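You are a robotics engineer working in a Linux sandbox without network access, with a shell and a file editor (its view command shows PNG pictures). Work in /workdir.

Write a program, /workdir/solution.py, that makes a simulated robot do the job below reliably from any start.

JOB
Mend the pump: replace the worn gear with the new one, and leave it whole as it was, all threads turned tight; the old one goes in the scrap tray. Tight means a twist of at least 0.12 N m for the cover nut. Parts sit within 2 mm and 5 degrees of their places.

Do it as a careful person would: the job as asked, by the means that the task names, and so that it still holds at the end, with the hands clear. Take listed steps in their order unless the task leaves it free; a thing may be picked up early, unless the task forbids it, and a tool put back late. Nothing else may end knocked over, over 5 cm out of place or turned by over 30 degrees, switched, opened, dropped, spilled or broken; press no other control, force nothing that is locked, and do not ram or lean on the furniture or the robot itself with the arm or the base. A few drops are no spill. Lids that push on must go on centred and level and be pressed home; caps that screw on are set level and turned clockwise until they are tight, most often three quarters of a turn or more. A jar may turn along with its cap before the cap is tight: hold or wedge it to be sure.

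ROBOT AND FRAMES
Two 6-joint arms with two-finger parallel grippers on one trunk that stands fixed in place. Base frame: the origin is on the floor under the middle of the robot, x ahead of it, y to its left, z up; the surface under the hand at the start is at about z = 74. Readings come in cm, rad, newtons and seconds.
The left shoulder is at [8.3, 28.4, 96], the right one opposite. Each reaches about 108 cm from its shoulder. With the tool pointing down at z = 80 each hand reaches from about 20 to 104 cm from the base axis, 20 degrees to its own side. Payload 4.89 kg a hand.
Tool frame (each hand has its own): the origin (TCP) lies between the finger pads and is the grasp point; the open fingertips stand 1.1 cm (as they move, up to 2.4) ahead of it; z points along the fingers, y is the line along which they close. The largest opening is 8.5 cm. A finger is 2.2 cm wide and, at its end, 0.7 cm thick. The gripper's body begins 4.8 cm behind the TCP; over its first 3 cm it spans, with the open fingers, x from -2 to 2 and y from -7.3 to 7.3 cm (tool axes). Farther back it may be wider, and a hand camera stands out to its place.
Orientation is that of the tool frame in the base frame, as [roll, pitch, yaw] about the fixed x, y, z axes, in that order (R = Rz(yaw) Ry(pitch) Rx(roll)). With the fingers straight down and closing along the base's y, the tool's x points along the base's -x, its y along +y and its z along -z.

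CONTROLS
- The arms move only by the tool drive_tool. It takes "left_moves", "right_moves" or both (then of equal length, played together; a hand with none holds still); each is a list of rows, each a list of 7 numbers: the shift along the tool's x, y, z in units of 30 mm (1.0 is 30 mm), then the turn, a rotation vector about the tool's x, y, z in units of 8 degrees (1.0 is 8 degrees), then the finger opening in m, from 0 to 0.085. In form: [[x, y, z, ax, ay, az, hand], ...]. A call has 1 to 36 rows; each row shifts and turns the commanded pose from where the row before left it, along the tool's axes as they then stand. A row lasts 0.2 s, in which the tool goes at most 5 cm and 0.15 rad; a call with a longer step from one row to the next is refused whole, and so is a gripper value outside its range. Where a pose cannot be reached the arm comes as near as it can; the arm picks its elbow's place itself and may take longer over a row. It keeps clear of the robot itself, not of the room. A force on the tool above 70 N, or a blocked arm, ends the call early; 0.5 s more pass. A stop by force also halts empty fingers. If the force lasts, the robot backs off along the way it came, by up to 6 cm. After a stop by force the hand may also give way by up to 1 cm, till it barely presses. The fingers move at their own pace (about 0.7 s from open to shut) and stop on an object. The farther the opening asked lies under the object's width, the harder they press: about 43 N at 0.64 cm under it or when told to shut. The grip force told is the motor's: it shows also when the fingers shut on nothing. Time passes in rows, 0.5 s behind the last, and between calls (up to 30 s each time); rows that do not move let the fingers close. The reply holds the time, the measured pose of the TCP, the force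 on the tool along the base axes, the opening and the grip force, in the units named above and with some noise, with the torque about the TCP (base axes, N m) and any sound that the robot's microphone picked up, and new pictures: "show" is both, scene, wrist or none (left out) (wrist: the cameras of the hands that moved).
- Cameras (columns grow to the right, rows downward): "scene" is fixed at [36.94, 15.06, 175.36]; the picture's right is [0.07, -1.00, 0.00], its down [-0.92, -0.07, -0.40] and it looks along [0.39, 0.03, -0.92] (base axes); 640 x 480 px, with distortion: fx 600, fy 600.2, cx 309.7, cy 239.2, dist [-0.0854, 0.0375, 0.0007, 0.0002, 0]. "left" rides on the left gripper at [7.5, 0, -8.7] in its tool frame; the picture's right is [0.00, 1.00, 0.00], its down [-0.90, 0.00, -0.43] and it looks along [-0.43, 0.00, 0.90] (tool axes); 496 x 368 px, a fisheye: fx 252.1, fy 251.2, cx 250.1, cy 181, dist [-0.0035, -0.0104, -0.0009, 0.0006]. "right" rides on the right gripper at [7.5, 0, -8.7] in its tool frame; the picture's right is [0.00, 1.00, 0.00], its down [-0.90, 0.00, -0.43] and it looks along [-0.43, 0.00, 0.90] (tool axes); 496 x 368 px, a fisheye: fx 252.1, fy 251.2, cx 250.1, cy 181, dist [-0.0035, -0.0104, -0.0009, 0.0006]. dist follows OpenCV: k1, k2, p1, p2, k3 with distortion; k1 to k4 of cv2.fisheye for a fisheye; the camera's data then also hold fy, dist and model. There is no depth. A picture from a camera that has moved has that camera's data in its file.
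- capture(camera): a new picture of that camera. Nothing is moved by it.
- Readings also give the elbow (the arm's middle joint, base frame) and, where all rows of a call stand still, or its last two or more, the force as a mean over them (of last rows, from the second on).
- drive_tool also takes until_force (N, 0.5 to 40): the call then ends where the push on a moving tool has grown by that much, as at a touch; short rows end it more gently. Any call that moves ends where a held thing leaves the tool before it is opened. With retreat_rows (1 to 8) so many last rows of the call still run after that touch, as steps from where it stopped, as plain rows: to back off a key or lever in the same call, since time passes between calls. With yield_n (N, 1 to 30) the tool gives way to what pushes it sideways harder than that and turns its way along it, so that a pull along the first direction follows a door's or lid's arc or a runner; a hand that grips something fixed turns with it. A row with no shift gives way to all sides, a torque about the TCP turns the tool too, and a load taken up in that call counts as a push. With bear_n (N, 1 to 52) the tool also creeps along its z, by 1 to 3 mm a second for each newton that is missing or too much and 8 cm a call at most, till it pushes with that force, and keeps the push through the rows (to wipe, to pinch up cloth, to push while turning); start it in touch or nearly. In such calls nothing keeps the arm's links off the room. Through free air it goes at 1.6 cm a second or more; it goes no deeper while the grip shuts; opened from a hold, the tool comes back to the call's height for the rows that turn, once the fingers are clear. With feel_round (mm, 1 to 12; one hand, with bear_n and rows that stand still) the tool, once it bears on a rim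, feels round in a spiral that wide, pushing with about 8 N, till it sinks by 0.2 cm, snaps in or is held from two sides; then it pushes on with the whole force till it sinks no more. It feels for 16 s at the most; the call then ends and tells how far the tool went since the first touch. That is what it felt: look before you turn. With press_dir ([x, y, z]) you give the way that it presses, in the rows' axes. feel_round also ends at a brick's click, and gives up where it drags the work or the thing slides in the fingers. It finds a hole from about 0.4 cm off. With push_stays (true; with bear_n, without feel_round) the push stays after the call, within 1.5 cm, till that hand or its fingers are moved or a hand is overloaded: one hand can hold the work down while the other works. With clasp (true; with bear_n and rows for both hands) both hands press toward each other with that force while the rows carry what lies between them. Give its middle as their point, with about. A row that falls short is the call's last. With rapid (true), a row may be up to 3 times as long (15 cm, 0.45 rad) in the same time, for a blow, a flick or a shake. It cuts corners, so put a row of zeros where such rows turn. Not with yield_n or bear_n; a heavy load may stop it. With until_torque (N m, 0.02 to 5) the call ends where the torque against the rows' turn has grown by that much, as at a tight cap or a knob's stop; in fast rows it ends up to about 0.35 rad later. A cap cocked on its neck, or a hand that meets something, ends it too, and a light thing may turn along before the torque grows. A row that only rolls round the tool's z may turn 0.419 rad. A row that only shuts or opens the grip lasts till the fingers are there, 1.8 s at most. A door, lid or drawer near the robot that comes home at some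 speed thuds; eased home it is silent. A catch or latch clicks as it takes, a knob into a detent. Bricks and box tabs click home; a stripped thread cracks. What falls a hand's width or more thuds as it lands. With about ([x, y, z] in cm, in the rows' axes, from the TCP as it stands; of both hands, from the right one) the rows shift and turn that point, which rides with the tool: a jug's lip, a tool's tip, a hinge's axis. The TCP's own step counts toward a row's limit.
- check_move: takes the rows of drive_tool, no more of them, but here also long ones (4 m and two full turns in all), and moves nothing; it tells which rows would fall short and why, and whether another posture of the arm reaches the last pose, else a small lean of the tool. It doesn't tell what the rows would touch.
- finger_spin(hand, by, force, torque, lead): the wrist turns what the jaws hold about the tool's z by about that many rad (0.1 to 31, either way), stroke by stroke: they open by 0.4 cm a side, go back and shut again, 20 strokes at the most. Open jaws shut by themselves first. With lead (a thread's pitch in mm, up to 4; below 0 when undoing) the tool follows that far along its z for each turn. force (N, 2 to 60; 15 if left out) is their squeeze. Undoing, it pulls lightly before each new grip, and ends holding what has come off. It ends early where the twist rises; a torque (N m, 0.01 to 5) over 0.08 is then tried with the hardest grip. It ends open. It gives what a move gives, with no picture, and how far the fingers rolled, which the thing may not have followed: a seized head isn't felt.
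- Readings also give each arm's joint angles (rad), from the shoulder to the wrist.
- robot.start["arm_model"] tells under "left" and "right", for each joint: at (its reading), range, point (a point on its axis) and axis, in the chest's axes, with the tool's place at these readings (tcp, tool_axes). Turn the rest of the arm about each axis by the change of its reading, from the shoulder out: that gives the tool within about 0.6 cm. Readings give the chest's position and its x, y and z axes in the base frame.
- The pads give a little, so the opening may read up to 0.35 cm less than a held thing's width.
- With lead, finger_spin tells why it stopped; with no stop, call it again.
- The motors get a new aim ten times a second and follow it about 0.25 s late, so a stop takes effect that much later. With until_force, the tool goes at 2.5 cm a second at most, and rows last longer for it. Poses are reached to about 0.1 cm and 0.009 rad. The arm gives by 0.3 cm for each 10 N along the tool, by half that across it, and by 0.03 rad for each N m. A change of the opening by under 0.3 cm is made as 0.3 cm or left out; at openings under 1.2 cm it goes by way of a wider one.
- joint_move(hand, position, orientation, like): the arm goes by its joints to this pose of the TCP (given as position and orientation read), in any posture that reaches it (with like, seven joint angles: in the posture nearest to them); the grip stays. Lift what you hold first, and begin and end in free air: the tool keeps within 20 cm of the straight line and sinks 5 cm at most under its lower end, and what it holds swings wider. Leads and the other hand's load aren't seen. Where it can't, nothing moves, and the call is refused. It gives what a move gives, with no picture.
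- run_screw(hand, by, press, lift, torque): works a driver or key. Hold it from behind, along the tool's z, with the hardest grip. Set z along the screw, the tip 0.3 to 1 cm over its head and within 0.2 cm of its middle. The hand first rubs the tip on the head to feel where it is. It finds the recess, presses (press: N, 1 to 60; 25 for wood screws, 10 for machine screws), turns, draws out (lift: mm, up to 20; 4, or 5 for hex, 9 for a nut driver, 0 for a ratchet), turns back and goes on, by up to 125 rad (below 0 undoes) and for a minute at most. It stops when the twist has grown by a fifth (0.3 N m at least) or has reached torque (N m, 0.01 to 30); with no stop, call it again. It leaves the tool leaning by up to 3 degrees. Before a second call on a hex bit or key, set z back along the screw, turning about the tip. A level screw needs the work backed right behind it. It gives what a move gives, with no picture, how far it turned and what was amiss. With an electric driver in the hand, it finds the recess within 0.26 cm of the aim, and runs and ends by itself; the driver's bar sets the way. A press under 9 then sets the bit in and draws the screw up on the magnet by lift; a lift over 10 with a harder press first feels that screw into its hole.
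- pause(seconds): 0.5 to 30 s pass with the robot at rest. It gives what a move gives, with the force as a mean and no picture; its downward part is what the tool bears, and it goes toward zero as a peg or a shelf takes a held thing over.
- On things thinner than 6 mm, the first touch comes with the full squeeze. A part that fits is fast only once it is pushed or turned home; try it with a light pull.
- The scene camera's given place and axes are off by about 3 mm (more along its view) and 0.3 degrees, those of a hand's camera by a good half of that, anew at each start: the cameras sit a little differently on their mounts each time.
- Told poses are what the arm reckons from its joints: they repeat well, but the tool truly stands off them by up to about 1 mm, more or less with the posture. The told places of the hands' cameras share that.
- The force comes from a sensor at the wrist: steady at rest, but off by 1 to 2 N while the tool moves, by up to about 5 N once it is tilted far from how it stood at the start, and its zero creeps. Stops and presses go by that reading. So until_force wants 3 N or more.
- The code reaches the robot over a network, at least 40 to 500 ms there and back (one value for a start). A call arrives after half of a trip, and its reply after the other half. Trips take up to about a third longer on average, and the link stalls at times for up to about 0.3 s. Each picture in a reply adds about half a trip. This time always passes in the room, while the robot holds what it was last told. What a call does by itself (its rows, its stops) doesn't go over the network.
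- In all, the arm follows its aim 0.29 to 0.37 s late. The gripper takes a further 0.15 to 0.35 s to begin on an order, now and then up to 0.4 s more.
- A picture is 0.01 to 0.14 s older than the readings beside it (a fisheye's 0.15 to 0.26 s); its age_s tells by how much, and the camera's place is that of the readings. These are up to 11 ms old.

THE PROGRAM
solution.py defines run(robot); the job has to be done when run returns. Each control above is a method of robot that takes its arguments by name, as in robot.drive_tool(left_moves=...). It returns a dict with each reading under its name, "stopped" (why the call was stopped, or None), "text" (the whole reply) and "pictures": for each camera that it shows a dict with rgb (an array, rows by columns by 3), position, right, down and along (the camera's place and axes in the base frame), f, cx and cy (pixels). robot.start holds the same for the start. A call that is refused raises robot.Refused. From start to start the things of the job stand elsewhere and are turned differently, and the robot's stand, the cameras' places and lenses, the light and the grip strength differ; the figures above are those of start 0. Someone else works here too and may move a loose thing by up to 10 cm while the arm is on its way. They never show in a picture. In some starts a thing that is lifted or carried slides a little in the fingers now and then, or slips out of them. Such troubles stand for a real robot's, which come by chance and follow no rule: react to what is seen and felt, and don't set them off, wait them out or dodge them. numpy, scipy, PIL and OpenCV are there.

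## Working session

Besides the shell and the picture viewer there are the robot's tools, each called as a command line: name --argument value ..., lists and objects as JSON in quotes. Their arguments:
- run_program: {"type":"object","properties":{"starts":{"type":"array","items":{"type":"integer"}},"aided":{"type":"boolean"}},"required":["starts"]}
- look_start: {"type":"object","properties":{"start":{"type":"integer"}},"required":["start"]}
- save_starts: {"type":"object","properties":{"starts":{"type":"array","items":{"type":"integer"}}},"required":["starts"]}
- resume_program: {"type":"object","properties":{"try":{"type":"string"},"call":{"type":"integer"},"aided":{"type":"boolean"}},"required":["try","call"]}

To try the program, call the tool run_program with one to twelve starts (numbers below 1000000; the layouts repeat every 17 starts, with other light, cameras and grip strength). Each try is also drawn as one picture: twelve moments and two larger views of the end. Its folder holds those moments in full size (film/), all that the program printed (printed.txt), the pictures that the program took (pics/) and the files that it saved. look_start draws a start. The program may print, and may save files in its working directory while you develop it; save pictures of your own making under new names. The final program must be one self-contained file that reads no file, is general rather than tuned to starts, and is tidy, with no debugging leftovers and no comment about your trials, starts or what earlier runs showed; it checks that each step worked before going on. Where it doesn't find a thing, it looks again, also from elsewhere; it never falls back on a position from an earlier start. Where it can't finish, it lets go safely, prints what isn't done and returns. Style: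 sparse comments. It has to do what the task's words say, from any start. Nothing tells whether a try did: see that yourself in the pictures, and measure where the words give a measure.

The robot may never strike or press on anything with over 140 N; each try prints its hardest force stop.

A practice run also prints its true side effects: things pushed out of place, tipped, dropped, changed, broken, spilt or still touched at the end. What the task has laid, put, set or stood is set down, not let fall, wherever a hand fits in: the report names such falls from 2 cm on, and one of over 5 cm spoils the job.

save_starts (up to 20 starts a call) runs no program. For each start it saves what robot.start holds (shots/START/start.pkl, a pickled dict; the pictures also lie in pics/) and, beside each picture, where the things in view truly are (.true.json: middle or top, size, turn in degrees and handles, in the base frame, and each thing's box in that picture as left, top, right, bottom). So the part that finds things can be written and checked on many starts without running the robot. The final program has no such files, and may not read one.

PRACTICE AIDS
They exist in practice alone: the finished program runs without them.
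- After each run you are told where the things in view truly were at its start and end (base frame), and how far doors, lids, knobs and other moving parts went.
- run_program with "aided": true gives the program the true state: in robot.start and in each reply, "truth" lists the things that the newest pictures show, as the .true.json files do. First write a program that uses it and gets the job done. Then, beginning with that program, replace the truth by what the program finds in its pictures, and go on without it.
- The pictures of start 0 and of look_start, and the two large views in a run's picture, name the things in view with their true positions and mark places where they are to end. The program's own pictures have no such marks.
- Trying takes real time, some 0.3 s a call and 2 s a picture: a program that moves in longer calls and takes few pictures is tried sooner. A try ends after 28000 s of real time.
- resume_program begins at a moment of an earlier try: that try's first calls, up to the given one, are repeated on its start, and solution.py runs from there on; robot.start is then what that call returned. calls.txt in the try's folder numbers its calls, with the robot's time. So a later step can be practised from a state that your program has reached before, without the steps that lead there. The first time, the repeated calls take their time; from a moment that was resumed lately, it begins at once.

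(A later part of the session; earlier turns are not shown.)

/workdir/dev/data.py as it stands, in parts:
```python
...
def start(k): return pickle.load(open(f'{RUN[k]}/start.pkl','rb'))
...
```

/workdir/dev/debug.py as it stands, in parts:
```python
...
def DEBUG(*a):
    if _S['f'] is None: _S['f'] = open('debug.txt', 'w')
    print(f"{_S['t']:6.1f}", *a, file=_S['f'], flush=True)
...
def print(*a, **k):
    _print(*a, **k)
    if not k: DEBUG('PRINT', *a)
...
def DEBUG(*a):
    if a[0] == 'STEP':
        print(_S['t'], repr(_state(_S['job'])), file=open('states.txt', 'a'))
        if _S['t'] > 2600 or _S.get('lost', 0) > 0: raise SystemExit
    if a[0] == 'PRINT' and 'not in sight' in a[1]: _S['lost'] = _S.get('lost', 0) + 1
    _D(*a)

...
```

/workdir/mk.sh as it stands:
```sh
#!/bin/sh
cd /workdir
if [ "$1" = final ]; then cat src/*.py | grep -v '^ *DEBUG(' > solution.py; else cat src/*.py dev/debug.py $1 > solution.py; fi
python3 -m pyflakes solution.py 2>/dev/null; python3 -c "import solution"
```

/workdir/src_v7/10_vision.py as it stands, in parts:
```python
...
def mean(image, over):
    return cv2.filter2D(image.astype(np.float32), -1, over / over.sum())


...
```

run_program --starts '[92,93,94,95,96,97,98,99,100,101,102,103]'

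```text
start 92: the program ran to its end; ended at 628 s after 276 calls; force stops 0; side effects: none; picture: runs/040_start92/film.png
truly, at the start (base frame, cm): long drive gear middle [78.5, -18.2, 80.1], turned -90.0 degrees; new gear middle [89.8, -11.4, 77.1], turned 52.0 degrees; pump cover middle [78.5, -20.0, 81.2], turned -90.0 degrees; cover nut middle [78.5, -13.6, 81.7], turned -90.0 degrees; cover nut middle [78.5, -26.4, 81.7], turned -90.0 degrees; worn gear middle [78.5, -21.8, 79.1], turned -72.0 degrees; scrap tray top [78.5, -53.5, 74.4], turned -90.0 degrees; wooden gear block middle [78.5, -39.0, 75.1], turned -90.0 degrees; scrap tray middle [78.5, -53.5, 75.5], turned -90.0 degrees; steel parts tray middle [79.0, 6.5, 74.7], turned -90.0 degrees
truly, at the end (base frame, cm): long drive gear middle [78.5, -18.2, 80.1], turned -89.0 degrees; new gear middle [78.5, -21.8, 79.1], turned 142.0 degrees; pump cover middle [78.5, -20.0, 81.2], turned -90.0 degrees; cover nut middle [78.5, -13.6, 81.7], turned 63.0 degrees; cover nut middle [78.5, -26.4, 81.7], turned 78.0 degrees; worn gear middle [78.7, -53.7, 77.5], turned -106.0 degrees; scrap tray top [78.5, -53.5, 74.4], turned -90.0 degrees
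The pump is mended.

start 93: the program ran to its end; ended at 763 s after 313 calls; force stops 0; side effects: none; picture: runs/040_start93/film.png
truly, at the start (base frame, cm): long drive gear middle [63.5, 26.8, 80.1], turned -90.0 degrees; new gear middle [49.9, 10.6, 77.1], turned 54.0 degrees; pump cover middle [63.5, 25.0, 81.2], turned -90.0 degrees; cover nut middle [63.5, 31.4, 81.7], turned -90.0 degrees; cover nut middle [63.5, 18.6, 81.7], turned -90.0 degrees; worn gear middle [63.5, 23.2, 79.1], turned -72.0 degrees; scrap tray top [63.5, -8.5, 74.4], turned -90.0 degrees; steel parts tray middle [64.0, 51.5, 74.7], turned -90.0 degrees; scrap tray middle [63.5, -8.5, 75.5], turned -90.0 degrees; wooden gear block middle [63.5, 6.0, 75.1], turned -90.0 degrees
truly, at the end (base frame, cm): long drive gear middle [63.5, 26.8, 80.1], turned -90.0 degrees; new gear middle [63.5, 23.2, 79.1], turned 0.0 degrees; pump cover middle [63.5, 25.0, 81.2], turned -90.0 degrees; cover nut middle [63.5, 31.4, 81.7], turned 76.0 degrees; cover nut middle [63.5, 18.6, 81.7], turned 138.0 degrees; worn gear middle [63.3, -8.5, 77.5], turned -108.0 degrees; scrap tray top [63.5, -8.5, 74.4], turned -90.0 degrees; lid middle [29.1, -83.9, 88.1], turned 177.0 degrees; steel parts tray middle [64.0, 51.5, 74.7], turned -90.0 degrees
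The pump is mended.

start 94: the program ran to its end; ended at 600 s after 272 calls; force stops 0; side effects: none; picture: runs/040_start94/film.png
truly, at the start (base frame, cm): long drive gear middle [58.5, 21.8, 80.1], turned -90.0 degrees; new gear middle [43.4, 0.0, 77.1], turned -119.0 degrees; pump cover middle [58.5, 20.0, 81.2], turned -90.0 degrees; cover nut middle [58.5, 26.4, 81.7], turned -90.0 degrees; cover nut middle [58.5, 13.6, 81.7], turned -90.0 degrees; worn gear middle [58.5, 18.2, 79.1], turned -72.0 degrees; scrap tray top [58.5, -13.5, 74.4], turned -90.0 degrees; wooden gear block middle [58.5, 1.0, 75.1], turned -90.0 degrees; scrap tray middle [58.5, -13.5, 75.5], turned -90.0 degrees; steel parts tray middle [59.0, 46.5, 74.7], turned -90.0 degrees; leaflet middle [85.2, 27.0, 87.3], turned -98.0 degrees
truly, at the end (base frame, cm): long drive gear middle [58.5, 21.8, 80.1], turned -90.0 degrees; new gear middle [58.5, 18.2, 79.1], turned 143.0 degrees; pump cover middle [58.5, 20.0, 81.2], turned -90.0 degrees; cover nut middle [58.5, 26.4, 81.7], turned 77.0 degrees; cover nut middle [58.5, 13.6, 81.7], turned 139.0 degrees; worn gear middle [58.8, -13.6, 77.5], turned -108.0 degrees; scrap tray top [58.5, -13.5, 74.4], turned -90.0 degrees; steel parts tray middle [59.0, 46.5, 74.7], turned -90.0 degrees
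Could not take off the cover yet: the cover slipped out of the fingers.
The pump is mended.

start 95: the program ran to its end; ended at 677 s after 264 calls; force stops 0; side effects: none; picture: runs/040_start95/film.png
truly, at the start (base frame, cm): long drive gear middle [73.5, 26.8, 80.1], turned -90.0 degrees; new gear middle [60.2, 22.9, 77.1], turned -169.0 degrees; pump cover middle [73.5, 25.0, 81.2], turned -90.0 degrees; cover nut middle [73.5, 31.4, 81.7], turned -90.0 degrees; cover nut middle [73.5, 18.6, 81.7], turned -90.0 degrees; worn gear middle [73.5, 23.2, 79.1], turned -72.0 degrees; scrap tray top [73.5, -8.5, 74.4], turned -90.0 degrees; scrap tray middle [73.5, -8.5, 75.5], turned -90.0 degrees; wooden gear block middle [73.5, 6.0, 75.1], turned -90.0 degrees; steel parts tray middle [74.0, 51.5, 74.7], turned -90.0 degrees
truly, at the end (base frame, cm): long drive gear middle [73.5, 26.8, 80.1], turned -90.0 degrees; new gear middle [73.5, 23.2, 79.1], turned 108.0 degrees; pump cover middle [73.5, 24.9, 81.2], turned -90.0 degrees; cover nut middle [73.5, 31.4, 81.7], turned 15.0 degrees; cover nut middle [73.5, 18.6, 81.7], turned 17.0 degrees; worn gear middle [73.5, -8.5, 77.5], turned -107.0 degrees; scrap tray top [73.5, -8.5, 74.4], turned -90.0 degrees; lid middle [39.1, -83.9, 88.1], turned 177.0 degrees; lid middle [25.3, -84.0, 88.1], turned 180.0 degrees
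The pump is mended.

start 96: the program ran to its end; ended at 627 s after 266 calls; force stops 0; side effects: none; picture: runs/040_start96/film.png
truly, at the start (base frame, cm): long drive gear middle [68.5, 1.8, 80.1], turned -90.0 degrees; new gear middle [61.6, -3.8, 77.1], turned -14.0 degrees; pump cover middle [68.5, 0.0, 81.2], turned -90.0 degrees; cover nut middle [68.5, 6.4, 81.7], turned -90.0 degrees; cover nut middle [68.5, -6.4, 81.7], turned -90.0 degrees; worn gear middle [68.5, -1.8, 79.1], turned -72.0 degrees; scrap tray top [68.5, -33.5, 74.4], turned -90.0 degrees; scrap tray middle [68.5, -33.5, 75.5], turned -90.0 degrees; wooden gear block middle [68.5, -19.0, 75.1], turned -90.0 degrees; steel parts tray middle [69.0, 26.5, 74.7], turned -90.0 degrees
truly, at the end (base frame, cm): long drive gear middle [68.5, 1.8, 80.1], turned -90.0 degrees; new gear middle [68.5, -1.8, 79.1], turned 73.0 degrees; pump cover middle [68.5, 0.0, 81.2], turned -90.0 degrees; cover nut middle [68.5, 6.4, 81.7], turned 80.0 degrees; cover nut middle [68.5, -6.4, 81.7], turned 138.0 degrees; worn gear middle [68.3, -33.7, 77.5], turned -36.0 degrees; scrap tray top [68.5, -33.5, 74.4], turned -90.0 degrees
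The pump is mended.

start 97: the program ran to its end; ended at 586 s after 264 calls; force stops 0; side effects: none; picture: runs/040_start97/film.png
truly, at the start (base frame, cm): long drive gear middle [78.5, 21.8, 80.1], turned -90.0 degrees; new gear middle [68.2, 9.5, 77.1], turned -43.0 degrees; pump cover middle [78.5, 20.0, 81.2], turned -90.0 degrees; cover nut middle [78.5, 26.4, 81.7], turned -90.0 degrees; cover nut middle [78.5, 13.6, 81.7], turned -90.0 degrees; worn gear middle [78.5, 18.2, 79.1], turned -72.0 degrees; scrap tray top [78.5, -13.5, 74.4], turned -90.0 degrees; scrap tray middle [78.5, -13.5, 75.5], turned -90.0 degrees; wooden gear block middle [78.5, 1.0, 75.1], turned -90.0 degrees; steel parts tray middle [79.0, 46.5, 74.7], turned -90.0 degrees
truly, at the end (base frame, cm): long drive gear middle [78.5, 21.8, 80.1], turned -90.0 degrees; new gear middle [78.5, 18.2, 79.1], turned -108.0 degrees; pump cover middle [78.5, 20.0, 81.2], turned -90.0 degrees; cover nut middle [78.5, 26.4, 81.7], turned 77.0 degrees; cover nut middle [78.5, 13.6, 81.7], turned 139.0 degrees; worn gear middle [77.6, -13.1, 77.5], turned -36.0 degrees; scrap tray top [78.5, -13.5, 74.4], turned -90.0 degrees
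The pump is mended.

start 98: the program ran to its end; ended at 675 s after 280 calls; force stops 0; side effects: none; picture: runs/040_start98/film.png
truly, at the start (base frame, cm): long drive gear middle [73.5, 6.8, 80.1], turned -90.0 degrees; new gear middle [63.4, 3.0, 77.1], turned 149.0 degrees; pump cover middle [73.5, 5.0, 81.2], turned -90.0 degrees; cover nut middle [73.5, 11.4, 81.7], turned -90.0 degrees; cover nut middle [73.5, -1.4, 81.7], turned -90.0 degrees; worn gear middle [73.5, 3.2, 79.1], turned -72.0 degrees; scrap tray top [73.5, -28.5, 74.4], turned -90.0 degrees; scrap tray middle [73.5, -28.5, 75.5], turned -90.0 degrees; wooden gear block middle [73.5, -14.0, 75.1], turned -90.0 degrees; steel parts tray middle [74.0, 31.5, 74.7], turned -90.0 degrees
truly, at the end (base frame, cm): long drive gear middle [73.5, 6.8, 80.1], turned -90.0 degrees; new gear middle [73.5, 3.2, 79.1], turned 72.0 degrees; pump cover middle [73.5, 5.0, 81.2], turned -90.0 degrees; cover nut middle [73.5, 11.4, 81.7], turned 76.0 degrees; cover nut middle [73.5, -1.4, 81.7], turned 137.0 degrees; worn gear middle [73.2, -28.5, 77.5], turned -107.0 degrees; scrap tray top [73.5, -28.5, 74.4], turned -90.0 degrees
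The pump is mended.

start 99: the program ran to its end; ended at 622 s after 268 calls; force stops 0; side effects: none; picture: runs/040_start99/film.png
truly, at the start (base frame, cm): long drive gear middle [63.5, 26.8, 80.1], turned -90.0 degrees; new gear middle [74.3, 21.7, 77.1], turned -73.0 degrees; pump cover middle [63.5, 25.0, 81.2], turned -90.0 degrees; cover nut middle [63.5, 31.4, 81.7], turned -90.0 degrees; cover nut middle [63.5, 18.6, 81.7], turned -90.0 degrees; worn gear middle [63.5, 23.2, 79.1], turned -72.0 degrees; scrap tray top [63.5, -8.5, 74.4], turned -90.0 degrees; scrap tray middle [63.5, -8.5, 75.5], turned -90.0 degrees; wooden gear block middle [63.5, 6.0, 75.1], turned -90.0 degrees; steel parts tray middle [64.0, 51.5, 74.7], turned -90.0 degrees
truly, at the end (base frame, cm): long drive gear middle [63.5, 26.8, 80.1], turned -90.0 degrees; new gear middle [63.5, 23.2, 79.1], turned -144.0 degrees; pump cover middle [63.6, 25.0, 81.2], turned -90.0 degrees; cover nut middle [63.5, 31.4, 81.7], turned 76.0 degrees; cover nut middle [63.5, 18.6, 81.7], turned 71.0 degrees; worn gear middle [63.4, -8.6, 77.5], turned -108.0 degrees; scrap tray top [63.5, -8.5, 74.4], turned -90.0 degrees; lid middle [29.1, -83.9, 88.1], turned 177.0 degrees; steel parts tray middle [64.0, 51.5, 74.7], turned -90.0 degrees
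The pump is mended.

start 100: the program ran to its end; ended at 658 s after 300 calls; force stops 0; side effects: none; picture: runs/040_start100/film.png
truly, at the start (base frame, cm): long drive gear middle [83.5, 16.8, 80.1], turned -90.0 degrees; new gear middle [76.3, 9.6, 77.1], turned -1.0 degrees; pump cover middle [83.5, 15.0, 81.2], turned -90.0 degrees; cover nut middle [83.5, 21.4, 81.7], turned -90.0 degrees; cover nut middle [83.5, 8.6, 81.7], turned -90.0 degrees; worn gear middle [83.5, 13.2, 79.1], turned -72.0 degrees; scrap tray top [83.5, -18.5, 74.4], turned -90.0 degrees; steel parts tray middle [84.0, 41.5, 74.7], turned -90.0 degrees; scrap tray middle [83.5, -18.5, 75.5], turned -90.0 degrees
truly, at the end (base frame, cm): long drive gear middle [83.5, 16.8, 80.1], turned -90.0 degrees; new gear middle [83.5, 13.2, 79.1], turned -72.0 degrees; pump cover middle [83.5, 15.0, 81.2], turned -90.0 degrees; cover nut middle [83.5, 21.4, 81.7], turned 138.0 degrees; cover nut middle [83.5, 8.6, 81.7], turned 78.0 degrees; worn gear middle [83.5, -18.6, 77.5], turned -74.0 degrees; scrap tray top [83.5, -18.5, 74.4], turned -90.0 degrees
Could not take off the first nut yet: the cover nut slipped out of the fingers.
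Could not take off the second nut yet: the cover nut slipped out of the fingers.
The pump is mended.

start 101: the program ran to its end; ended at 805 s after 365 calls; force stops 0; side effects: none; picture: runs/040_start101/film.png
truly, at the start (base frame, cm): long drive gear middle [83.5, 1.8, 80.1], turned -90.0 degrees; new gear middle [95.2, 13.8, 76.2], turned -29.0 degrees; pump cover middle [83.5, 0.0, 81.2], turned -90.0 degrees; cover nut middle [83.5, 6.4, 81.7], turned -90.0 degrees; cover nut middle [83.5, -6.4, 81.7], turned -90.0 degrees; worn gear middle [83.5, -1.8, 79.1], turned -72.0 degrees; scrap tray top [83.5, -33.5, 74.4], turned -90.0 degrees; steel parts tray middle [84.0, 26.5, 74.7], turned -90.0 degrees; wooden gear block middle [83.5, -19.0, 75.1], turned -90.0 degrees; scrap tray middle [83.5, -33.5, 75.5], turned -90.0 degrees
truly, at the end (base frame, cm): long drive gear middle [83.5, 1.8, 80.1], turned -90.0 degrees; new gear middle [83.5, -1.8, 79.1], turned -145.0 degrees; pump cover middle [83.5, 0.0, 81.2], turned -90.0 degrees; cover nut middle [83.5, 6.4, 81.7], turned 76.0 degrees; cover nut middle [83.5, -6.4, 81.7], turned 137.0 degrees; worn gear middle [83.5, -33.4, 77.5], turned -107.0 degrees; scrap tray top [83.5, -33.5, 74.4], turned -90.0 degrees
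Could not fit the new gear yet: the new gear slipped out of the fingers.
The pump is mended.

start 102: the program ran to its end; ended at 649 s after 271 calls; force stops 0; side effects: none; picture: runs/040_start102/film.png
truly, at the start (base frame, cm): long drive gear middle [73.5, 26.8, 80.1], turned -90.0 degrees; new gear middle [83.6, 19.8, 77.1], turned -50.0 degrees; pump cover middle [73.5, 25.0, 81.2], turned -90.0 degrees; cover nut middle [73.5, 31.4, 81.7], turned -90.0 degrees; cover nut middle [73.5, 18.6, 81.7], turned -90.0 degrees; worn gear middle [73.5, 23.2, 79.1], turned -72.0 degrees; scrap tray top [73.5, -8.5, 74.4], turned -90.0 degrees; scrap tray middle [73.5, -8.5, 75.5], turned -90.0 degrees; wooden gear block middle [73.5, 6.0, 75.1], turned -90.0 degrees
truly, at the end (base frame, cm): long drive gear middle [73.5, 26.8, 80.1], turned -91.0 degrees; new gear middle [73.5, 23.2, 79.1], turned -143.0 degrees; pump cover middle [73.5, 25.0, 81.2], turned -90.0 degrees; cover nut middle [73.5, 31.4, 81.7], turned 72.0 degrees; cover nut middle [73.5, 18.6, 81.7], turned 136.0 degrees; worn gear middle [73.7, -8.4, 77.5], turned -36.0 degrees; scrap tray top [73.5, -8.5, 74.4], turned -90.0 degrees; lid middle [39.1, -83.9, 88.1], turned 177.0 degrees; lid middle [25.3, -84.0, 88.1], turned 180.0 degrees
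The pump is mended.

start 103: the program ran to its end; ended at 702 s after 278 calls; force stops 0; side effects: none; picture: runs/040_start103/film.png
truly, at the start (base frame, cm): long drive gear middle [68.5, 31.8, 80.1], turned -90.0 degrees; new gear middle [80.9, 22.2, 77.1], turned 35.0 degrees; pump cover middle [68.5, 30.0, 81.2], turned -90.0 degrees; cover nut middle [68.5, 36.4, 81.7], turned -90.0 degrees; cover nut middle [68.5, 23.6, 81.7], turned -90.0 degrees; worn gear middle [68.5, 28.2, 79.1], turned -72.0 degrees; scrap tray top [68.5, -3.5, 74.4], turned -90.0 degrees; scrap tray middle [68.5, -3.5, 75.5], turned -90.0 degrees; steel parts tray middle [69.0, 56.5, 74.7], turned -90.0 degrees; wooden gear block middle [68.5, 11.0, 75.1], turned -90.0 degrees
truly, at the end (base frame, cm): long drive gear middle [68.5, 31.8, 80.1], turned -90.0 degrees; new gear middle [68.5, 28.2, 79.1], turned -37.0 degrees; pump cover middle [68.6, 30.0, 81.2], turned -90.0 degrees; cover nut middle [68.5, 36.4, 81.7], turned 78.0 degrees; cover nut middle [68.5, 23.6, 81.7], turned -163.0 degrees; worn gear middle [68.5, -3.6, 77.5], turned -36.0 degrees; scrap tray top [68.5, -3.5, 74.4], turned -90.0 degrees; lid middle [34.1, -78.9, 88.1], turned 177.0 degrees; lid middle [20.3, -79.0, 88.1], turned 180.0 degrees
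Could not tighten the second nut yet: the cover nut slipped out of the fingers.
The pump is mended.
```

```bash
cd /workdir && cp solution.py final_v7.py && awk '$2>571 && $2<578' runs/037_start72/calls.txt | cut -c1-100; echo; awk '$2>557 && $2<562' runs/037_start78/calls.txt | cut -c1-100; ls runs/040_start92; awk '$2>470' runs/040_start92/calls.txt | awk '{printf "%s:%s%s ", $1,$2,($4=="capture"?"c":"")}'
cat > solution.py <<'EOF'
import numpy as np
def run(robot):
    hand = min(("left", "right"), key=lambda h: robot.start[h + "_width"])
    def twists():
        return [robot.pause(seconds=0.5)[hand + "_wrist_torque"][2] for _ in range(10)]
    held = twists()
    robot.drive_tool(**{hand + "_moves": [[0, 0, 0, 0, 0, 0, 0.03]]})
    idle = twists()
    print(hand, robot.start[hand + "_width"], "held", np.round(held, 2), "idle", np.round(idle, 2), "net", round(np.mean(held) - np.mean(idle), 3))
EOF
```

```text
255 571.3 s drive_tool
256 572.1 s drive_tool
257 573.0 s drive_tool
258 574.0 s drive_tool
259 575.2 s drive_tool
260 576.1 s drive_tool

255 557.2 s drive_tool
256 558.1 s drive_tool
257 559.1 s drive_tool
258 560.4 s drive_tool
259 561.3 s drive_tool
calls.txt
film
film.png
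pics
printed.txt
solution.py
206:474.2 207:478.4 208:479.8 209:483.3 210:487.6 211:488.9 212:490.3 213:499.1 214:500.1 215:501.0 216:502.0 217:503.0 218:503.9 219:505.3 220:506.3 221:508.9 222:508.9c 223:511.2 224:511.3c 225:514.1 226:514.2c 227:516.6 228:518.2 229:519.7 230:523.9 231:524.9 232:525.8 233:528.9 234:529.8 235:533.0 236:534.6 237:535.7 238:540.5 239:541.9 240:546.0 241:550.3 242:551.9 243:556.0 244:560.6 245:562.4 246:566.2 247:570.3 248:571.7 249:576.0 250:580.1 251:581.7 252:585.1 253:589.2 254:590.8 255:595.0 256:599.2 257:600.6 258:601.8 259:605.5 260:606.5 261:607.4 262:608.4 263:609.4 264:610.3 265:611.3 266:612.3 267:613.3 268:614.7 269:615.6 270:618.4 271:618.5c 272:620.8 273:620.9c 274:624.1 275:624.2c 276:627.6 
```

resume_program --try "037_start72" --call 258

```text
start 72: the program ran to its end; ended at 597 s after 21 calls; force stops 0; side effects: none; picture: runs/041_start72/film.png
truly, at the start (base frame, cm): long drive gear middle [88.5, -8.2, 80.1], turned -90.0 degrees; new gear middle [75.7, -10.3, 77.1], turned 150.0 degrees; pump cover middle [88.5, -10.0, 81.2], turned -90.0 degrees; cover nut middle [88.5, -3.6, 81.7], turned -90.0 degrees; cover nut middle [88.5, -16.4, 81.7], turned -90.0 degrees; worn gear middle [88.5, -11.8, 79.1], turned -72.0 degrees; scrap tray top [88.5, -43.5, 74.4], turned -90.0 degrees; scrap tray middle [88.5, -43.5, 75.5], turned -90.0 degrees; wooden gear block middle [88.5, -29.0, 75.1], turned -90.0 degrees
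truly, at the end (base frame, cm): long drive gear middle [88.5, -8.2, 80.1], turned -90.0 degrees; new gear middle [88.5, -11.8, 79.1], turned -144.0 degrees; pump cover middle [88.5, -10.0, 81.2], turned -90.0 degrees; cover nut middle [88.5, -3.6, 81.7], turned 72.0 degrees; cover nut middle [88.5, -16.4, 81.7], turned 59.0 degrees; worn gear middle [88.5, -43.7, 77.5], turned -107.0 degrees; scrap tray top [88.5, -43.5, 74.4], turned -90.0 degrees; wooden gear block middle [88.5, -29.0, 75.1], turned -90.0 degrees; scrap tray middle [88.5, -43.5, 75.5], turned -90.0 degrees; leaflet middle [119.1, -11.2, 87.3], turned -84.0 degrees; steel parts tray middle [89.0, 16.5, 74.7], turned -90.0 degrees
right 1.68 held [0.13 0.11 0.09 0.09 0.1  0.08 0.08 0.09 0.11 0.08] idle [0.04 0.04 0.03 0.03 0.04 0.03 0.04 0.04 0.03 0.04] net 0.06
```

resume_program --try "040_start92" --call 218

```text
start 92: the program ran to its end; ended at 528 s after 21 calls; force stops 0; side effects: none; picture: runs/042_start92/film.png
truly, at the start (base frame, cm): long drive gear middle [78.5, -18.2, 80.1], turned -90.0 degrees; new gear middle [89.8, -11.4, 77.1], turned 52.0 degrees; pump cover middle [78.5, -20.0, 81.2], turned -90.0 degrees; cover nut middle [78.5, -13.6, 81.7], turned -90.0 degrees; cover nut middle [78.5, -26.4, 81.7], turned -90.0 degrees; worn gear middle [78.5, -21.8, 79.1], turned -72.0 degrees; scrap tray top [78.5, -53.5, 74.4], turned -90.0 degrees; wooden gear block middle [78.5, -39.0, 75.1], turned -90.0 degrees; scrap tray middle [78.5, -53.5, 75.5], turned -90.0 degrees; steel parts tray middle [79.0, 6.5, 74.7], turned -90.0 degrees
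truly, at the end (base frame, cm): long drive gear middle [78.5, -18.2, 80.1], turned -89.0 degrees; new gear middle [78.5, -21.8, 79.1], turned 142.0 degrees; pump cover middle [78.5, -20.0, 81.2], turned -90.0 degrees; cover nut middle [78.5, -13.6, 81.7], turned 63.0 degrees; cover nut middle [63.6, -26.6, 74.5], turned -33.0 degrees; worn gear middle [78.7, -53.7, 77.5], turned -106.0 degrees; scrap tray top [78.5, -53.5, 74.4], turned -90.0 degrees; steel parts tray middle [79.0, 6.5, 74.7], turned -90.0 degrees; wooden gear block middle [78.5, -39.0, 75.1], turned -90.0 degrees; leaflet middle [112.6, -22.9, 87.3], turned -96.0 degrees; scrap tray middle [78.5, -53.5, 75.5], turned -90.0 degrees
right 1.72 held [0.11 0.1  0.1  0.09 0.08 0.09 0.1  0.09 0.09 0.09] idle [0.03 0.02 0.03 0.03 0.03 0.03 0.03 0.03 0.03 0.02] net 0.066
```

resume_program --try "040_start92" --call 267

```text
start 92: the program ran to its end; ended at 637 s after 21 calls; force stops 0; side effects: none; picture: runs/043_start92/film.png
truly, at the start (base frame, cm): long drive gear middle [78.5, -18.2, 80.1], turned -90.0 degrees; new gear middle [89.8, -11.4, 77.1], turned 52.0 degrees; pump cover middle [78.5, -20.0, 81.2], turned -90.0 degrees; cover nut middle [78.5, -13.6, 81.7], turned -90.0 degrees; cover nut middle [78.5, -26.4, 81.7], turned -90.0 degrees; worn gear middle [78.5, -21.8, 79.1], turned -72.0 degrees; scrap tray top [78.5, -53.5, 74.4], turned -90.0 degrees; wooden gear block middle [78.5, -39.0, 75.1], turned -90.0 degrees; scrap tray middle [78.5, -53.5, 75.5], turned -90.0 degrees; steel parts tray middle [79.0, 6.5, 74.7], turned -90.0 degrees
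truly, at the end (base frame, cm): long drive gear middle [78.5, -18.2, 80.1], turned -89.0 degrees; new gear middle [78.5, -21.8, 79.1], turned 142.0 degrees; pump cover middle [78.5, -20.0, 81.2], turned -90.0 degrees; cover nut middle [78.5, -13.6, 81.7], turned 63.0 degrees; cover nut middle [78.5, -26.4, 81.7], turned 77.0 degrees; worn gear middle [78.7, -53.7, 77.5], turned -106.0 degrees; scrap tray top [78.5, -53.5, 74.4], turned -90.0 degrees; wooden gear block middle [78.5, -39.0, 75.1], turned -90.0 degrees; scrap tray middle [78.5, -53.5, 75.5], turned -90.0 degrees; leaflet middle [112.6, -22.9, 87.3], turned -96.0 degrees; steel parts tray middle [79.0, 6.5, 74.7], turned -90.0 degrees
right 1.72 held [0.13 0.11 0.07 0.07 0.11 0.1  0.08 0.07 0.1  0.08] idle [0.01 0.01 0.01 0.02 0.01 0.01 0.01 0.01 0.01 0.01] net 0.081
```

```bash
cd /workdir && cat > solution.py <<'EOF'
import numpy as np
def run(robot):
    hand = min(("left", "right"), key=lambda h: robot.start[h + "_width"])
    def go(deg, w=0.0):
        r = robot.drive_tool(**{hand + "_moves": [[0, 0, 0, 0, 0, deg / 8, w]]})
        return r[hand + "_wrist_torque"][2]
    go(0, 0.027); go(-5, 0.027)
    idle = np.mean([go(0, 0.027) for _ in range(3)])
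    go(0)
    print("undo, 2 deg a step", np.round([go(-2) - idle for _ in range(25)], 2).tolist())
EOF
```

```text
(no output)
```

resume_program --try "040_start92" --call 267

```text
start 92: the program ran to its end; ended at 644 s after 31 calls; force stops 0; side effects: pump nut is still touched; picture: runs/044_start92/film.png
truly, at the start (base frame, cm): long drive gear middle [78.5, -18.2, 80.1], turned -90.0 degrees; new gear middle [89.8, -11.4, 77.1], turned 52.0 degrees; pump cover middle [78.5, -20.0, 81.2], turned -90.0 degrees; cover nut middle [78.5, -13.6, 81.7], turned -90.0 degrees; cover nut middle [78.5, -26.4, 81.7], turned -90.0 degrees; worn gear middle [78.5, -21.8, 79.1], turned -72.0 degrees; scrap tray top [78.5, -53.5, 74.4], turned -90.0 degrees; wooden gear block middle [78.5, -39.0, 75.1], turned -90.0 degrees; scrap tray middle [78.5, -53.5, 75.5], turned -90.0 degrees; steel parts tray middle [79.0, 6.5, 74.7], turned -90.0 degrees
truly, at the end (base frame, cm): long drive gear middle [78.5, -18.2, 80.1], turned -89.0 degrees; new gear middle [78.5, -21.8, 79.1], turned 142.0 degrees; pump cover middle [78.5, -20.0, 81.2], turned -90.0 degrees; cover nut middle [78.5, -13.6, 81.7], turned 63.0 degrees; cover nut middle [78.5, -26.4, 81.7], turned 131.0 degrees; worn gear middle [78.7, -53.7, 77.5], turned -106.0 degrees; scrap tray top [78.5, -53.5, 74.4], turned -90.0 degrees; wooden gear block middle [78.5, -39.0, 75.1], turned -90.0 degrees; scrap tray middle [78.5, -53.5, 75.5], turned -90.0 degrees; leaflet middle [112.6, -22.9, 87.3], turned -96.0 degrees; steel parts tray middle [79.0, 6.5, 74.7], turned -90.0 degrees
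undo, 2 deg a step [-0.15, -0.13, -0.13, -0.07, -0.04, -0.03, -0.02, -0.01, 0.0, -0.01, -0.01, 0.04, -0.01, 0.0, -0.02, -0.02, 0.0, -0.02, -0.01, -0.01, 0.01, -0.01, -0.01, -0.01, 0.0]
```

resume_program --try "040_start92" --call 218

```text
start 92: the program ran to its end; ended at 535 s after 31 calls; force stops 0; side effects: pump nut is still touched; picture: runs/045_start92/film.png
truly, at the start (base frame, cm): long drive gear middle [78.5, -18.2, 80.1], turned -90.0 degrees; new gear middle [89.8, -11.4, 77.1], turned 52.0 degrees; pump cover middle [78.5, -20.0, 81.2], turned -90.0 degrees; cover nut middle [78.5, -13.6, 81.7], turned -90.0 degrees; cover nut middle [78.5, -26.4, 81.7], turned -90.0 degrees; worn gear middle [78.5, -21.8, 79.1], turned -72.0 degrees; scrap tray top [78.5, -53.5, 74.4], turned -90.0 degrees; wooden gear block middle [78.5, -39.0, 75.1], turned -90.0 degrees; scrap tray middle [78.5, -53.5, 75.5], turned -90.0 degrees; steel parts tray middle [79.0, 6.5, 74.7], turned -90.0 degrees
truly, at the end (base frame, cm): long drive gear middle [78.5, -18.2, 80.1], turned -89.0 degrees; new gear middle [78.5, -21.8, 79.1], turned 142.0 degrees; pump cover middle [78.5, -20.0, 81.2], turned -90.0 degrees; cover nut middle [78.5, -13.6, 81.7], turned 116.0 degrees; cover nut middle [63.6, -26.6, 74.5], turned -33.0 degrees; worn gear middle [78.7, -53.7, 77.5], turned -106.0 degrees; scrap tray top [78.5, -53.5, 74.4], turned -90.0 degrees; steel parts tray middle [79.0, 6.5, 74.7], turned -90.0 degrees; wooden gear block middle [78.5, -39.0, 75.1], turned -90.0 degrees; leaflet middle [112.6, -22.9, 87.3], turned -96.0 degrees; scrap tray middle [78.5, -53.5, 75.5], turned -90.0 degrees
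undo, 2 deg a step [-0.13, -0.13, -0.12, -0.09, -0.04, -0.02, -0.04, -0.05, -0.04, -0.02, -0.02, -0.02, -0.03, -0.05, -0.04, -0.04, -0.05, -0.03, -0.04, -0.03, -0.05, -0.04, -0.02, -0.02, -0.03]
```

```bash
cd /workdir && ./mk.sh final && md5sum solution.py final_v7.py
```

```text
1fd2d81c0bc99688cd51ddd3a7925345  solution.py
1fd2d81c0bc99688cd51ddd3a7925345  final_v7.py
```

run_program --starts '[104,105,106,107,108,1009,2010,3011,40012,50013,600014,700015]'

```text
start 104: the program ran to its end; ended at 607 s after 266 calls; force stops 0; side effects: none; picture: runs/046_start104/film.png
truly, at the start (base frame, cm): long drive gear middle [73.5, -13.2, 80.1], turned -90.0 degrees; new gear middle [81.0, -14.7, 77.1], turned 57.0 degrees; pump cover middle [73.5, -15.0, 81.2], turned -90.0 degrees; cover nut middle [73.5, -8.6, 81.7], turned -90.0 degrees; cover nut middle [73.5, -21.4, 81.7], turned -90.0 degrees; worn gear middle [73.5, -16.8, 79.1], turned -72.0 degrees; scrap tray top [73.5, -48.5, 74.4], turned -90.0 degrees; steel parts tray middle [74.0, 11.5, 74.7], turned -90.0 degrees; scrap tray middle [73.5, -48.5, 75.5], turned -90.0 degrees; wooden gear block middle [73.5, -34.0, 75.1], turned -90.0 degrees
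truly, at the end (base frame, cm): long drive gear middle [73.5, -13.2, 80.1], turned -90.0 degrees; new gear middle [73.5, -16.8, 79.1], turned 143.0 degrees; pump cover middle [73.5, -15.0, 81.2], turned -90.0 degrees; cover nut middle [73.5, -8.6, 81.7], turned 76.0 degrees; cover nut middle [73.5, -21.4, 81.7], turned 77.0 degrees; worn gear middle [73.4, -48.7, 77.5], turned -108.0 degrees; scrap tray top [73.5, -48.5, 74.4], turned -90.0 degrees
The pump is mended.

start 105: the program ran to its end; ended at 696 s after 284 calls; force stops 0; side effects: none; picture: runs/046_start105/film.png
truly, at the start (base frame, cm): long drive gear middle [58.5, 21.8, 80.1], turned -90.0 degrees; new gear middle [43.5, 18.0, 77.1], turned 42.0 degrees; pump cover middle [58.5, 20.0, 81.2], turned -90.0 degrees; cover nut middle [58.5, 26.4, 81.7], turned -90.0 degrees; cover nut middle [58.5, 13.6, 81.7], turned -90.0 degrees; worn gear middle [58.5, 18.2, 79.1], turned -72.0 degrees; scrap tray top [58.5, -13.5, 74.4], turned -90.0 degrees; wooden gear block middle [58.5, 1.0, 75.1], turned -90.0 degrees; scrap tray middle [58.5, -13.5, 75.5], turned -90.0 degrees; steel parts tray middle [59.0, 46.5, 74.7], turned -90.0 degrees; leaflet middle [90.1, 30.1, 87.3], turned -69.0 degrees
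truly, at the end (base frame, cm): long drive gear middle [58.5, 21.8, 80.1], turned -90.0 degrees; new gear middle [58.5, 18.2, 79.1], turned -37.0 degrees; pump cover middle [58.6, 20.0, 81.2], turned -90.0 degrees; cover nut middle [58.5, 26.4, 81.7], turned 77.0 degrees; cover nut middle [58.5, 13.6, 81.7], turned 79.0 degrees; worn gear middle [58.5, -13.6, 77.5], turned -36.0 degrees; scrap tray top [58.5, -13.5, 74.4], turned -90.0 degrees; steel parts tray middle [59.0, 46.5, 74.7], turned -90.0 degrees
Could not fit the cover yet: the cover has moved.
The pump is mended.

start 106: the program ran to its end; ended at 615 s after 273 calls; force stops 0; side effects: none; picture: runs/046_start106/film.png
truly, at the start (base frame, cm): long drive gear middle [88.5, -8.2, 80.1], turned -90.0 degrees; new gear middle [75.7, -10.3, 77.1], turned 150.0 degrees; pump cover middle [88.5, -10.0, 81.2], turned -90.0 degrees; cover nut middle [88.5, -3.6, 81.7], turned -90.0 degrees; cover nut middle [88.5, -16.4, 81.7], turned -90.0 degrees; worn gear middle [88.5, -11.8, 79.1], turned -72.0 degrees; scrap tray top [88.5, -43.5, 74.4], turned -90.0 degrees; steel parts tray middle [89.0, 16.5, 74.7], turned -90.0 degrees; scrap tray middle [88.5, -43.5, 75.5], turned -90.0 degrees
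truly, at the end (base frame, cm): long drive gear middle [88.5, -8.2, 80.1], turned -90.0 degrees; new gear middle [88.5, -11.8, 79.1], turned -144.0 degrees; pump cover middle [88.6, -10.0, 81.2], turned -90.0 degrees; cover nut middle [88.5, -3.6, 81.7], turned -107.0 degrees; cover nut middle [88.5, -16.4, 81.7], turned 135.0 degrees; worn gear middle [88.5, -43.5, 77.5], turned -108.0 degrees; scrap tray top [88.5, -43.5, 74.4], turned -90.0 degrees
Could not take off the first nut yet: the cover nut slipped out of the fingers.
Could not take off the cover yet: the cover slipped out of the fingers.
The pump is mended.

start 107: the program ran to its end; ended at 738 s after 315 calls; force stops 0; side effects: none; picture: runs/046_start107/film.png
truly, at the start (base frame, cm): long drive gear middle [58.5, 21.8, 80.1], turned -90.0 degrees; new gear middle [45.4, 11.6, 76.2], turned 40.0 degrees; pump cover middle [58.5, 20.0, 81.2], turned -90.0 degrees; cover nut middle [58.5, 26.4, 81.7], turned -90.0 degrees; cover nut middle [58.5, 13.6, 81.7], turned -90.0 degrees; worn gear middle [58.5, 18.2, 79.1], turned -72.0 degrees; scrap tray top [58.5, -13.5, 74.4], turned -90.0 degrees; scrap tray middle [58.5, -13.5, 75.5], turned -90.0 degrees; wooden gear block middle [49.7, 1.6, 75.1], turned -83.0 degrees; steel parts tray middle [59.0, 46.5, 74.7], turned -90.0 degrees; leaflet middle [81.9, 26.7, 87.3], turned -84.0 degrees
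truly, at the end (base frame, cm): long drive gear middle [58.5, 21.8, 80.1], turned -90.0 degrees; new gear middle [58.5, 18.2, 79.1], turned -72.0 degrees; pump cover middle [58.6, 20.0, 81.2], turned -90.0 degrees; cover nut middle [58.5, 26.4, 81.7], turned 78.0 degrees; cover nut middle [58.5, 13.6, 81.7], turned 17.0 degrees; worn gear middle [58.6, -13.6, 77.5], turned -108.0 degrees; scrap tray top [58.5, -13.5, 74.4], turned -90.0 degrees; steel parts tray middle [59.0, 46.5, 74.7], turned -90.0 degrees
The pump is mended.

start 108: the program ran to its end; ended at 614 s after 261 calls; force stops 0; side effects: none; picture: runs/046_start108/film.png
truly, at the start (base frame, cm): long drive gear middle [78.5, 1.8, 80.1], turned -90.0 degrees; new gear middle [74.0, -11.9, 77.1], turned 48.0 degrees; pump cover middle [78.5, 0.0, 81.2], turned -90.0 degrees; cover nut middle [78.5, 6.4, 81.7], turned -90.0 degrees; cover nut middle [78.5, -6.4, 81.7], turned -90.0 degrees; worn gear middle [78.5, -1.8, 79.1], turned -72.0 degrees; scrap tray top [78.5, -33.5, 74.4], turned -90.0 degrees; scrap tray middle [78.5, -33.5, 75.5], turned -90.0 degrees; wooden gear block middle [78.5, -19.0, 75.1], turned -90.0 degrees
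truly, at the end (base frame, cm): long drive gear middle [78.5, 1.8, 80.1], turned -90.0 degrees; new gear middle [78.5, -1.8, 79.1], turned 144.0 degrees; pump cover middle [78.6, 0.0, 81.2], turned -90.0 degrees; cover nut middle [78.5, 6.4, 81.7], turned 14.0 degrees; cover nut middle [78.5, -6.4, 81.7], turned 137.0 degrees; worn gear middle [78.5, -33.5, 77.5], turned -108.0 degrees; scrap tray top [78.5, -33.5, 74.4], turned -90.0 degrees
The pump is mended.

start 1009: the program ran to its end; ended at 673 s after 296 calls; force stops 0; side effects: none; picture: runs/046_start1009/film.png
truly, at the start (base frame, cm): long drive gear middle [78.5, 1.8, 80.1], turned -90.0 degrees; new gear middle [74.0, -11.9, 77.1], turned 48.0 degrees; pump cover middle [78.5, 0.0, 81.2], turned -90.0 degrees; cover nut middle [78.5, 6.4, 81.7], turned -90.0 degrees; cover nut middle [78.5, -6.4, 81.7], turned -90.0 degrees; worn gear middle [78.5, -1.8, 79.1], turned -72.0 degrees; scrap tray top [78.5, -33.5, 74.4], turned -90.0 degrees; steel parts tray middle [79.0, 26.5, 74.7], turned -90.0 degrees; scrap tray middle [78.5, -33.5, 75.5], turned -90.0 degrees; wooden gear block middle [78.5, -19.0, 75.1], turned -90.0 degrees; leaflet middle [102.3, 4.5, 87.3], turned -85.0 degrees
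truly, at the end (base frame, cm): long drive gear middle [78.5, 1.8, 80.1], turned -90.0 degrees; new gear middle [78.5, -1.8, 79.1], turned 143.0 degrees; pump cover middle [78.6, 0.0, 81.2], turned -90.0 degrees; cover nut middle [78.5, 6.4, 81.7], turned -104.0 degrees; cover nut middle [78.5, -6.4, 81.7], turned 78.0 degrees; worn gear middle [78.4, -33.6, 77.5], turned -104.0 degrees; scrap tray top [78.5, -33.5, 74.4], turned -90.0 degrees
Could not tighten the first nut yet: the cover nut slipped out of the fingers.
Could not tighten the second nut yet: the cover nut slipped out of the fingers.
The pump is mended.

start 2010: the program ran to its end; ended at 913 s after 377 calls; force stops 0; side effects: none; picture: runs/046_start2010/film.png
truly, at the start (base frame, cm): long drive gear middle [88.5, -8.2, 80.1], turned -90.0 degrees; new gear middle [75.7, -10.3, 77.1], turned 150.0 degrees; pump cover middle [88.5, -10.0, 81.2], turned -90.0 degrees; cover nut middle [88.5, -3.6, 81.7], turned -90.0 degrees; cover nut middle [88.5, -16.4, 81.7], turned -90.0 degrees; worn gear middle [88.5, -11.8, 79.1], turned -72.0 degrees; scrap tray top [88.5, -43.5, 74.4], turned -90.0 degrees
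truly, at the end (base frame, cm): long drive gear middle [88.5, -8.2, 80.1], turned -90.0 degrees; new gear middle [88.5, -11.8, 79.1], turned -144.0 degrees; pump cover middle [88.6, -10.0, 81.2], turned -90.0 degrees; cover nut middle [88.5, -3.6, 81.7], turned -108.0 degrees; cover nut middle [88.5, -16.4, 81.7], turned 18.0 degrees; worn gear middle [88.7, -43.6, 77.5], turned -35.0 degrees; scrap tray top [88.5, -43.5, 74.4], turned -90.0 degrees
Could not fit the cover yet: the cover slipped out of the fingers.
Could not fit the cover yet: the cover slipped out of the fingers.
Could not tighten the first nut yet: the cover nut slipped out of the fingers.
The pump is mended.

start 3011: the program ran to its end; ended at 640 s after 267 calls; force stops 0; side effects: none; picture: runs/046_start3011/film.png
truly, at the start (base frame, cm): long drive gear middle [73.5, -13.2, 80.1], turned -90.0 degrees; new gear middle [81.0, -14.7, 77.1], turned 57.0 degrees; pump cover middle [73.5, -15.0, 81.2], turned -90.0 degrees; cover nut middle [73.5, -8.6, 81.7], turned -90.0 degrees; cover nut middle [73.5, -21.4, 81.7], turned -90.0 degrees; worn gear middle [73.5, -16.8, 79.1], turned -72.0 degrees; scrap tray top [73.5, -48.5, 74.4], turned -90.0 degrees; wooden gear block middle [73.5, -34.0, 75.1], turned -90.0 degrees; scrap tray middle [73.5, -48.5, 75.5], turned -90.0 degrees
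truly, at the end (base frame, cm): long drive gear middle [73.5, -13.2, 80.1], turned -90.0 degrees; new gear middle [73.5, -16.8, 79.1], turned 143.0 degrees; pump cover middle [73.5, -15.0, 81.2], turned -90.0 degrees; cover nut middle [73.5, -8.6, 81.7], turned 16.0 degrees; cover nut middle [73.5, -21.4, 81.7], turned 76.0 degrees; worn gear middle [73.6, -48.6, 77.5], turned -107.0 degrees; scrap tray top [73.5, -48.5, 74.4], turned -90.0 degrees
The pump is mended.

start 40012: the program ran to its end; ended at 738 s after 279 calls; force stops 0; side effects: none; picture: runs/046_start40012/film.png
truly, at the start (base frame, cm): long drive gear middle [68.5, 1.8, 80.1], turned -90.0 degrees; new gear middle [61.6, -3.8, 77.1], turned -14.0 degrees; pump cover middle [68.5, 0.0, 81.2], turned -90.0 degrees; cover nut middle [68.5, 6.4, 81.7], turned -90.0 degrees; cover nut middle [68.5, -6.4, 81.7], turned -90.0 degrees; worn gear middle [68.5, -1.8, 79.1], turned -72.0 degrees; scrap tray top [68.5, -33.5, 74.4], turned -90.0 degrees; scrap tray middle [68.5, -33.5, 75.5], turned -90.0 degrees; steel parts tray middle [69.0, 26.5, 74.7], turned -90.0 degrees; wooden gear block middle [68.5, -19.0, 75.1], turned -90.0 degrees
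truly, at the end (base frame, cm): long drive gear middle [68.5, 1.8, 80.1], turned -90.0 degrees; new gear middle [68.5, -1.8, 79.1], turned -108.0 degrees; pump cover middle [68.6, 0.0, 81.2], turned -90.0 degrees; cover nut middle [68.5, 6.4, 81.7], turned 135.0 degrees; cover nut middle [68.5, -6.4, 81.7], turned 138.0 degrees; worn gear middle [68.3, -33.3, 77.5], turned -36.0 degrees; scrap tray top [68.5, -33.5, 74.4], turned -90.0 degrees
The pump is mended.

start 50013: the program ran to its end; ended at 846 s after 354 calls; force stops 0; side effects: none; picture: runs/046_start50013/film.png
truly, at the start (base frame, cm): long drive gear middle [83.5, 1.8, 80.1], turned -90.0 degrees; new gear middle [95.2, 13.8, 76.2], turned -29.0 degrees; pump cover middle [83.5, 0.0, 81.2], turned -90.0 degrees; cover nut middle [83.5, 6.4, 81.7], turned -90.0 degrees; cover nut middle [83.5, -6.4, 81.7], turned -90.0 degrees; worn gear middle [83.5, -1.8, 79.1], turned -72.0 degrees; scrap tray top [83.5, -33.5, 74.4], turned -90.0 degrees; scrap tray middle [83.5, -33.5, 75.5], turned -90.0 degrees; wooden gear block middle [83.5, -19.0, 75.1], turned -90.0 degrees
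truly, at the end (base frame, cm): long drive gear middle [83.5, 1.8, 80.1], turned -89.0 degrees; new gear middle [83.5, -1.8, 79.1], turned 0.0 degrees; pump cover middle [83.5, 0.0, 81.2], turned -90.0 degrees; cover nut middle [83.5, 6.4, 81.7], turned 138.0 degrees; cover nut middle [83.5, -6.4, 81.7], turned 78.0 degrees; worn gear middle [83.5, -33.4, 77.5], turned -108.0 degrees; scrap tray top [83.5, -33.5, 74.4], turned -90.0 degrees
Could not fit the cover yet: the cover has moved.
The pump is mended.

start 600014: the program ran to its end; ended at 902 s after 351 calls; force stops 0; side effects: none; picture: runs/046_start600014/film.png
truly, at the start (base frame, cm): long drive gear middle [83.5, 1.8, 80.1], turned -90.0 degrees; new gear middle [95.2, 13.8, 76.2], turned -29.0 degrees; pump cover middle [83.5, 0.0, 81.2], turned -90.0 degrees; cover nut middle [83.5, 6.4, 81.7], turned -90.0 degrees; cover nut middle [83.5, -6.4, 81.7], turned -90.0 degrees; worn gear middle [83.5, -1.8, 79.1], turned -72.0 degrees; scrap tray top [83.5, -33.5, 74.4], turned -90.0 degrees; scrap tray middle [83.5, -33.5, 75.5], turned -90.0 degrees; wooden gear block middle [83.5, -19.0, 75.1], turned -90.0 degrees
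truly, at the end (base frame, cm): long drive gear middle [83.5, 1.8, 80.1], turned -90.0 degrees; new gear middle [83.5, -1.8, 79.1], turned -1.0 degrees; pump cover middle [83.5, 0.0, 81.2], turned -90.0 degrees; cover nut middle [83.5, 6.4, 81.7], turned 138.0 degrees; cover nut middle [83.5, -6.4, 81.7], turned 78.0 degrees; worn gear middle [83.7, -33.5, 77.5], turned -35.0 degrees; scrap tray top [83.5, -33.5, 74.4], turned -90.0 degrees
Could not put the worn gear in the scrap tray yet: the worn gear slipped out of the fingers.
The pump is mended.

start 700015: the program ran to its end; ended at 663 s after 268 calls; force stops 0; side effects: none; picture: runs/046_start700015/film.png
truly, at the start (base frame, cm): long drive gear middle [78.5, 1.8, 80.1], turned -90.0 degrees; new gear middle [74.0, -11.9, 77.1], turned 48.0 degrees; pump cover middle [78.5, 0.0, 81.2], turned -90.0 degrees; cover nut middle [78.5, 6.4, 81.7], turned -90.0 degrees; cover nut middle [78.5, -6.4, 81.7], turned -90.0 degrees; worn gear middle [78.5, -1.8, 79.1], turned -72.0 degrees; scrap tray top [78.5, -33.5, 74.4], turned -90.0 degrees; steel parts tray middle [79.0, 26.5, 74.7], turned -90.0 degrees; scrap tray middle [78.5, -33.5, 75.5], turned -90.0 degrees; wooden gear block middle [78.5, -19.0, 75.1], turned -90.0 degrees
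truly, at the end (base frame, cm): long drive gear middle [78.5, 1.8, 80.1], turned -90.0 degrees; new gear middle [78.5, -1.8, 79.1], turned 143.0 degrees; pump cover middle [78.6, 0.0, 81.2], turned -90.0 degrees; cover nut middle [78.5, 6.4, 81.7], turned 137.0 degrees; cover nut middle [78.5, -6.4, 81.7], turned 20.0 degrees; worn gear middle [78.8, -33.4, 77.5], turned -107.0 degrees; scrap tray top [78.5, -33.5, 74.4], turned -90.0 degrees
The pump is mended.
```

```bash
cd /workdir && cat runs/040_*/printed.txt runs/046_*/printed.txt | sed 's/.*yet: //' | sort | uniq -c; grep -l slipped runs/040_*/printed.txt runs/046_*/printed.txt | wc -l; for r in runs/040_* runs/046_*; do echo $(( ${r##*start} % 17 )); done | sort -nu | wc -l; md5sum solution.py runs/046_start104/solution.py runs/040_start92/solution.py; grep -c "DEBUG\|open(\|pickle\|truth" solution.py
```

```text
     24 The pump is mended.
      2 the cover has moved.
      7 the cover nut slipped out of the fingers.
      4 the cover slipped out of the fingers.
      1 the new gear slipped out of the fingers.
      1 the worn gear slipped out of the fingers.
8
17
1fd2d81c0bc99688cd51ddd3a7925345  solution.py
1fd2d81c0bc99688cd51ddd3a7925345  runs/046_start104/solution.py
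1fd2d81c0bc99688cd51ddd3a7925345  runs/040_start92/solution.py
0
```

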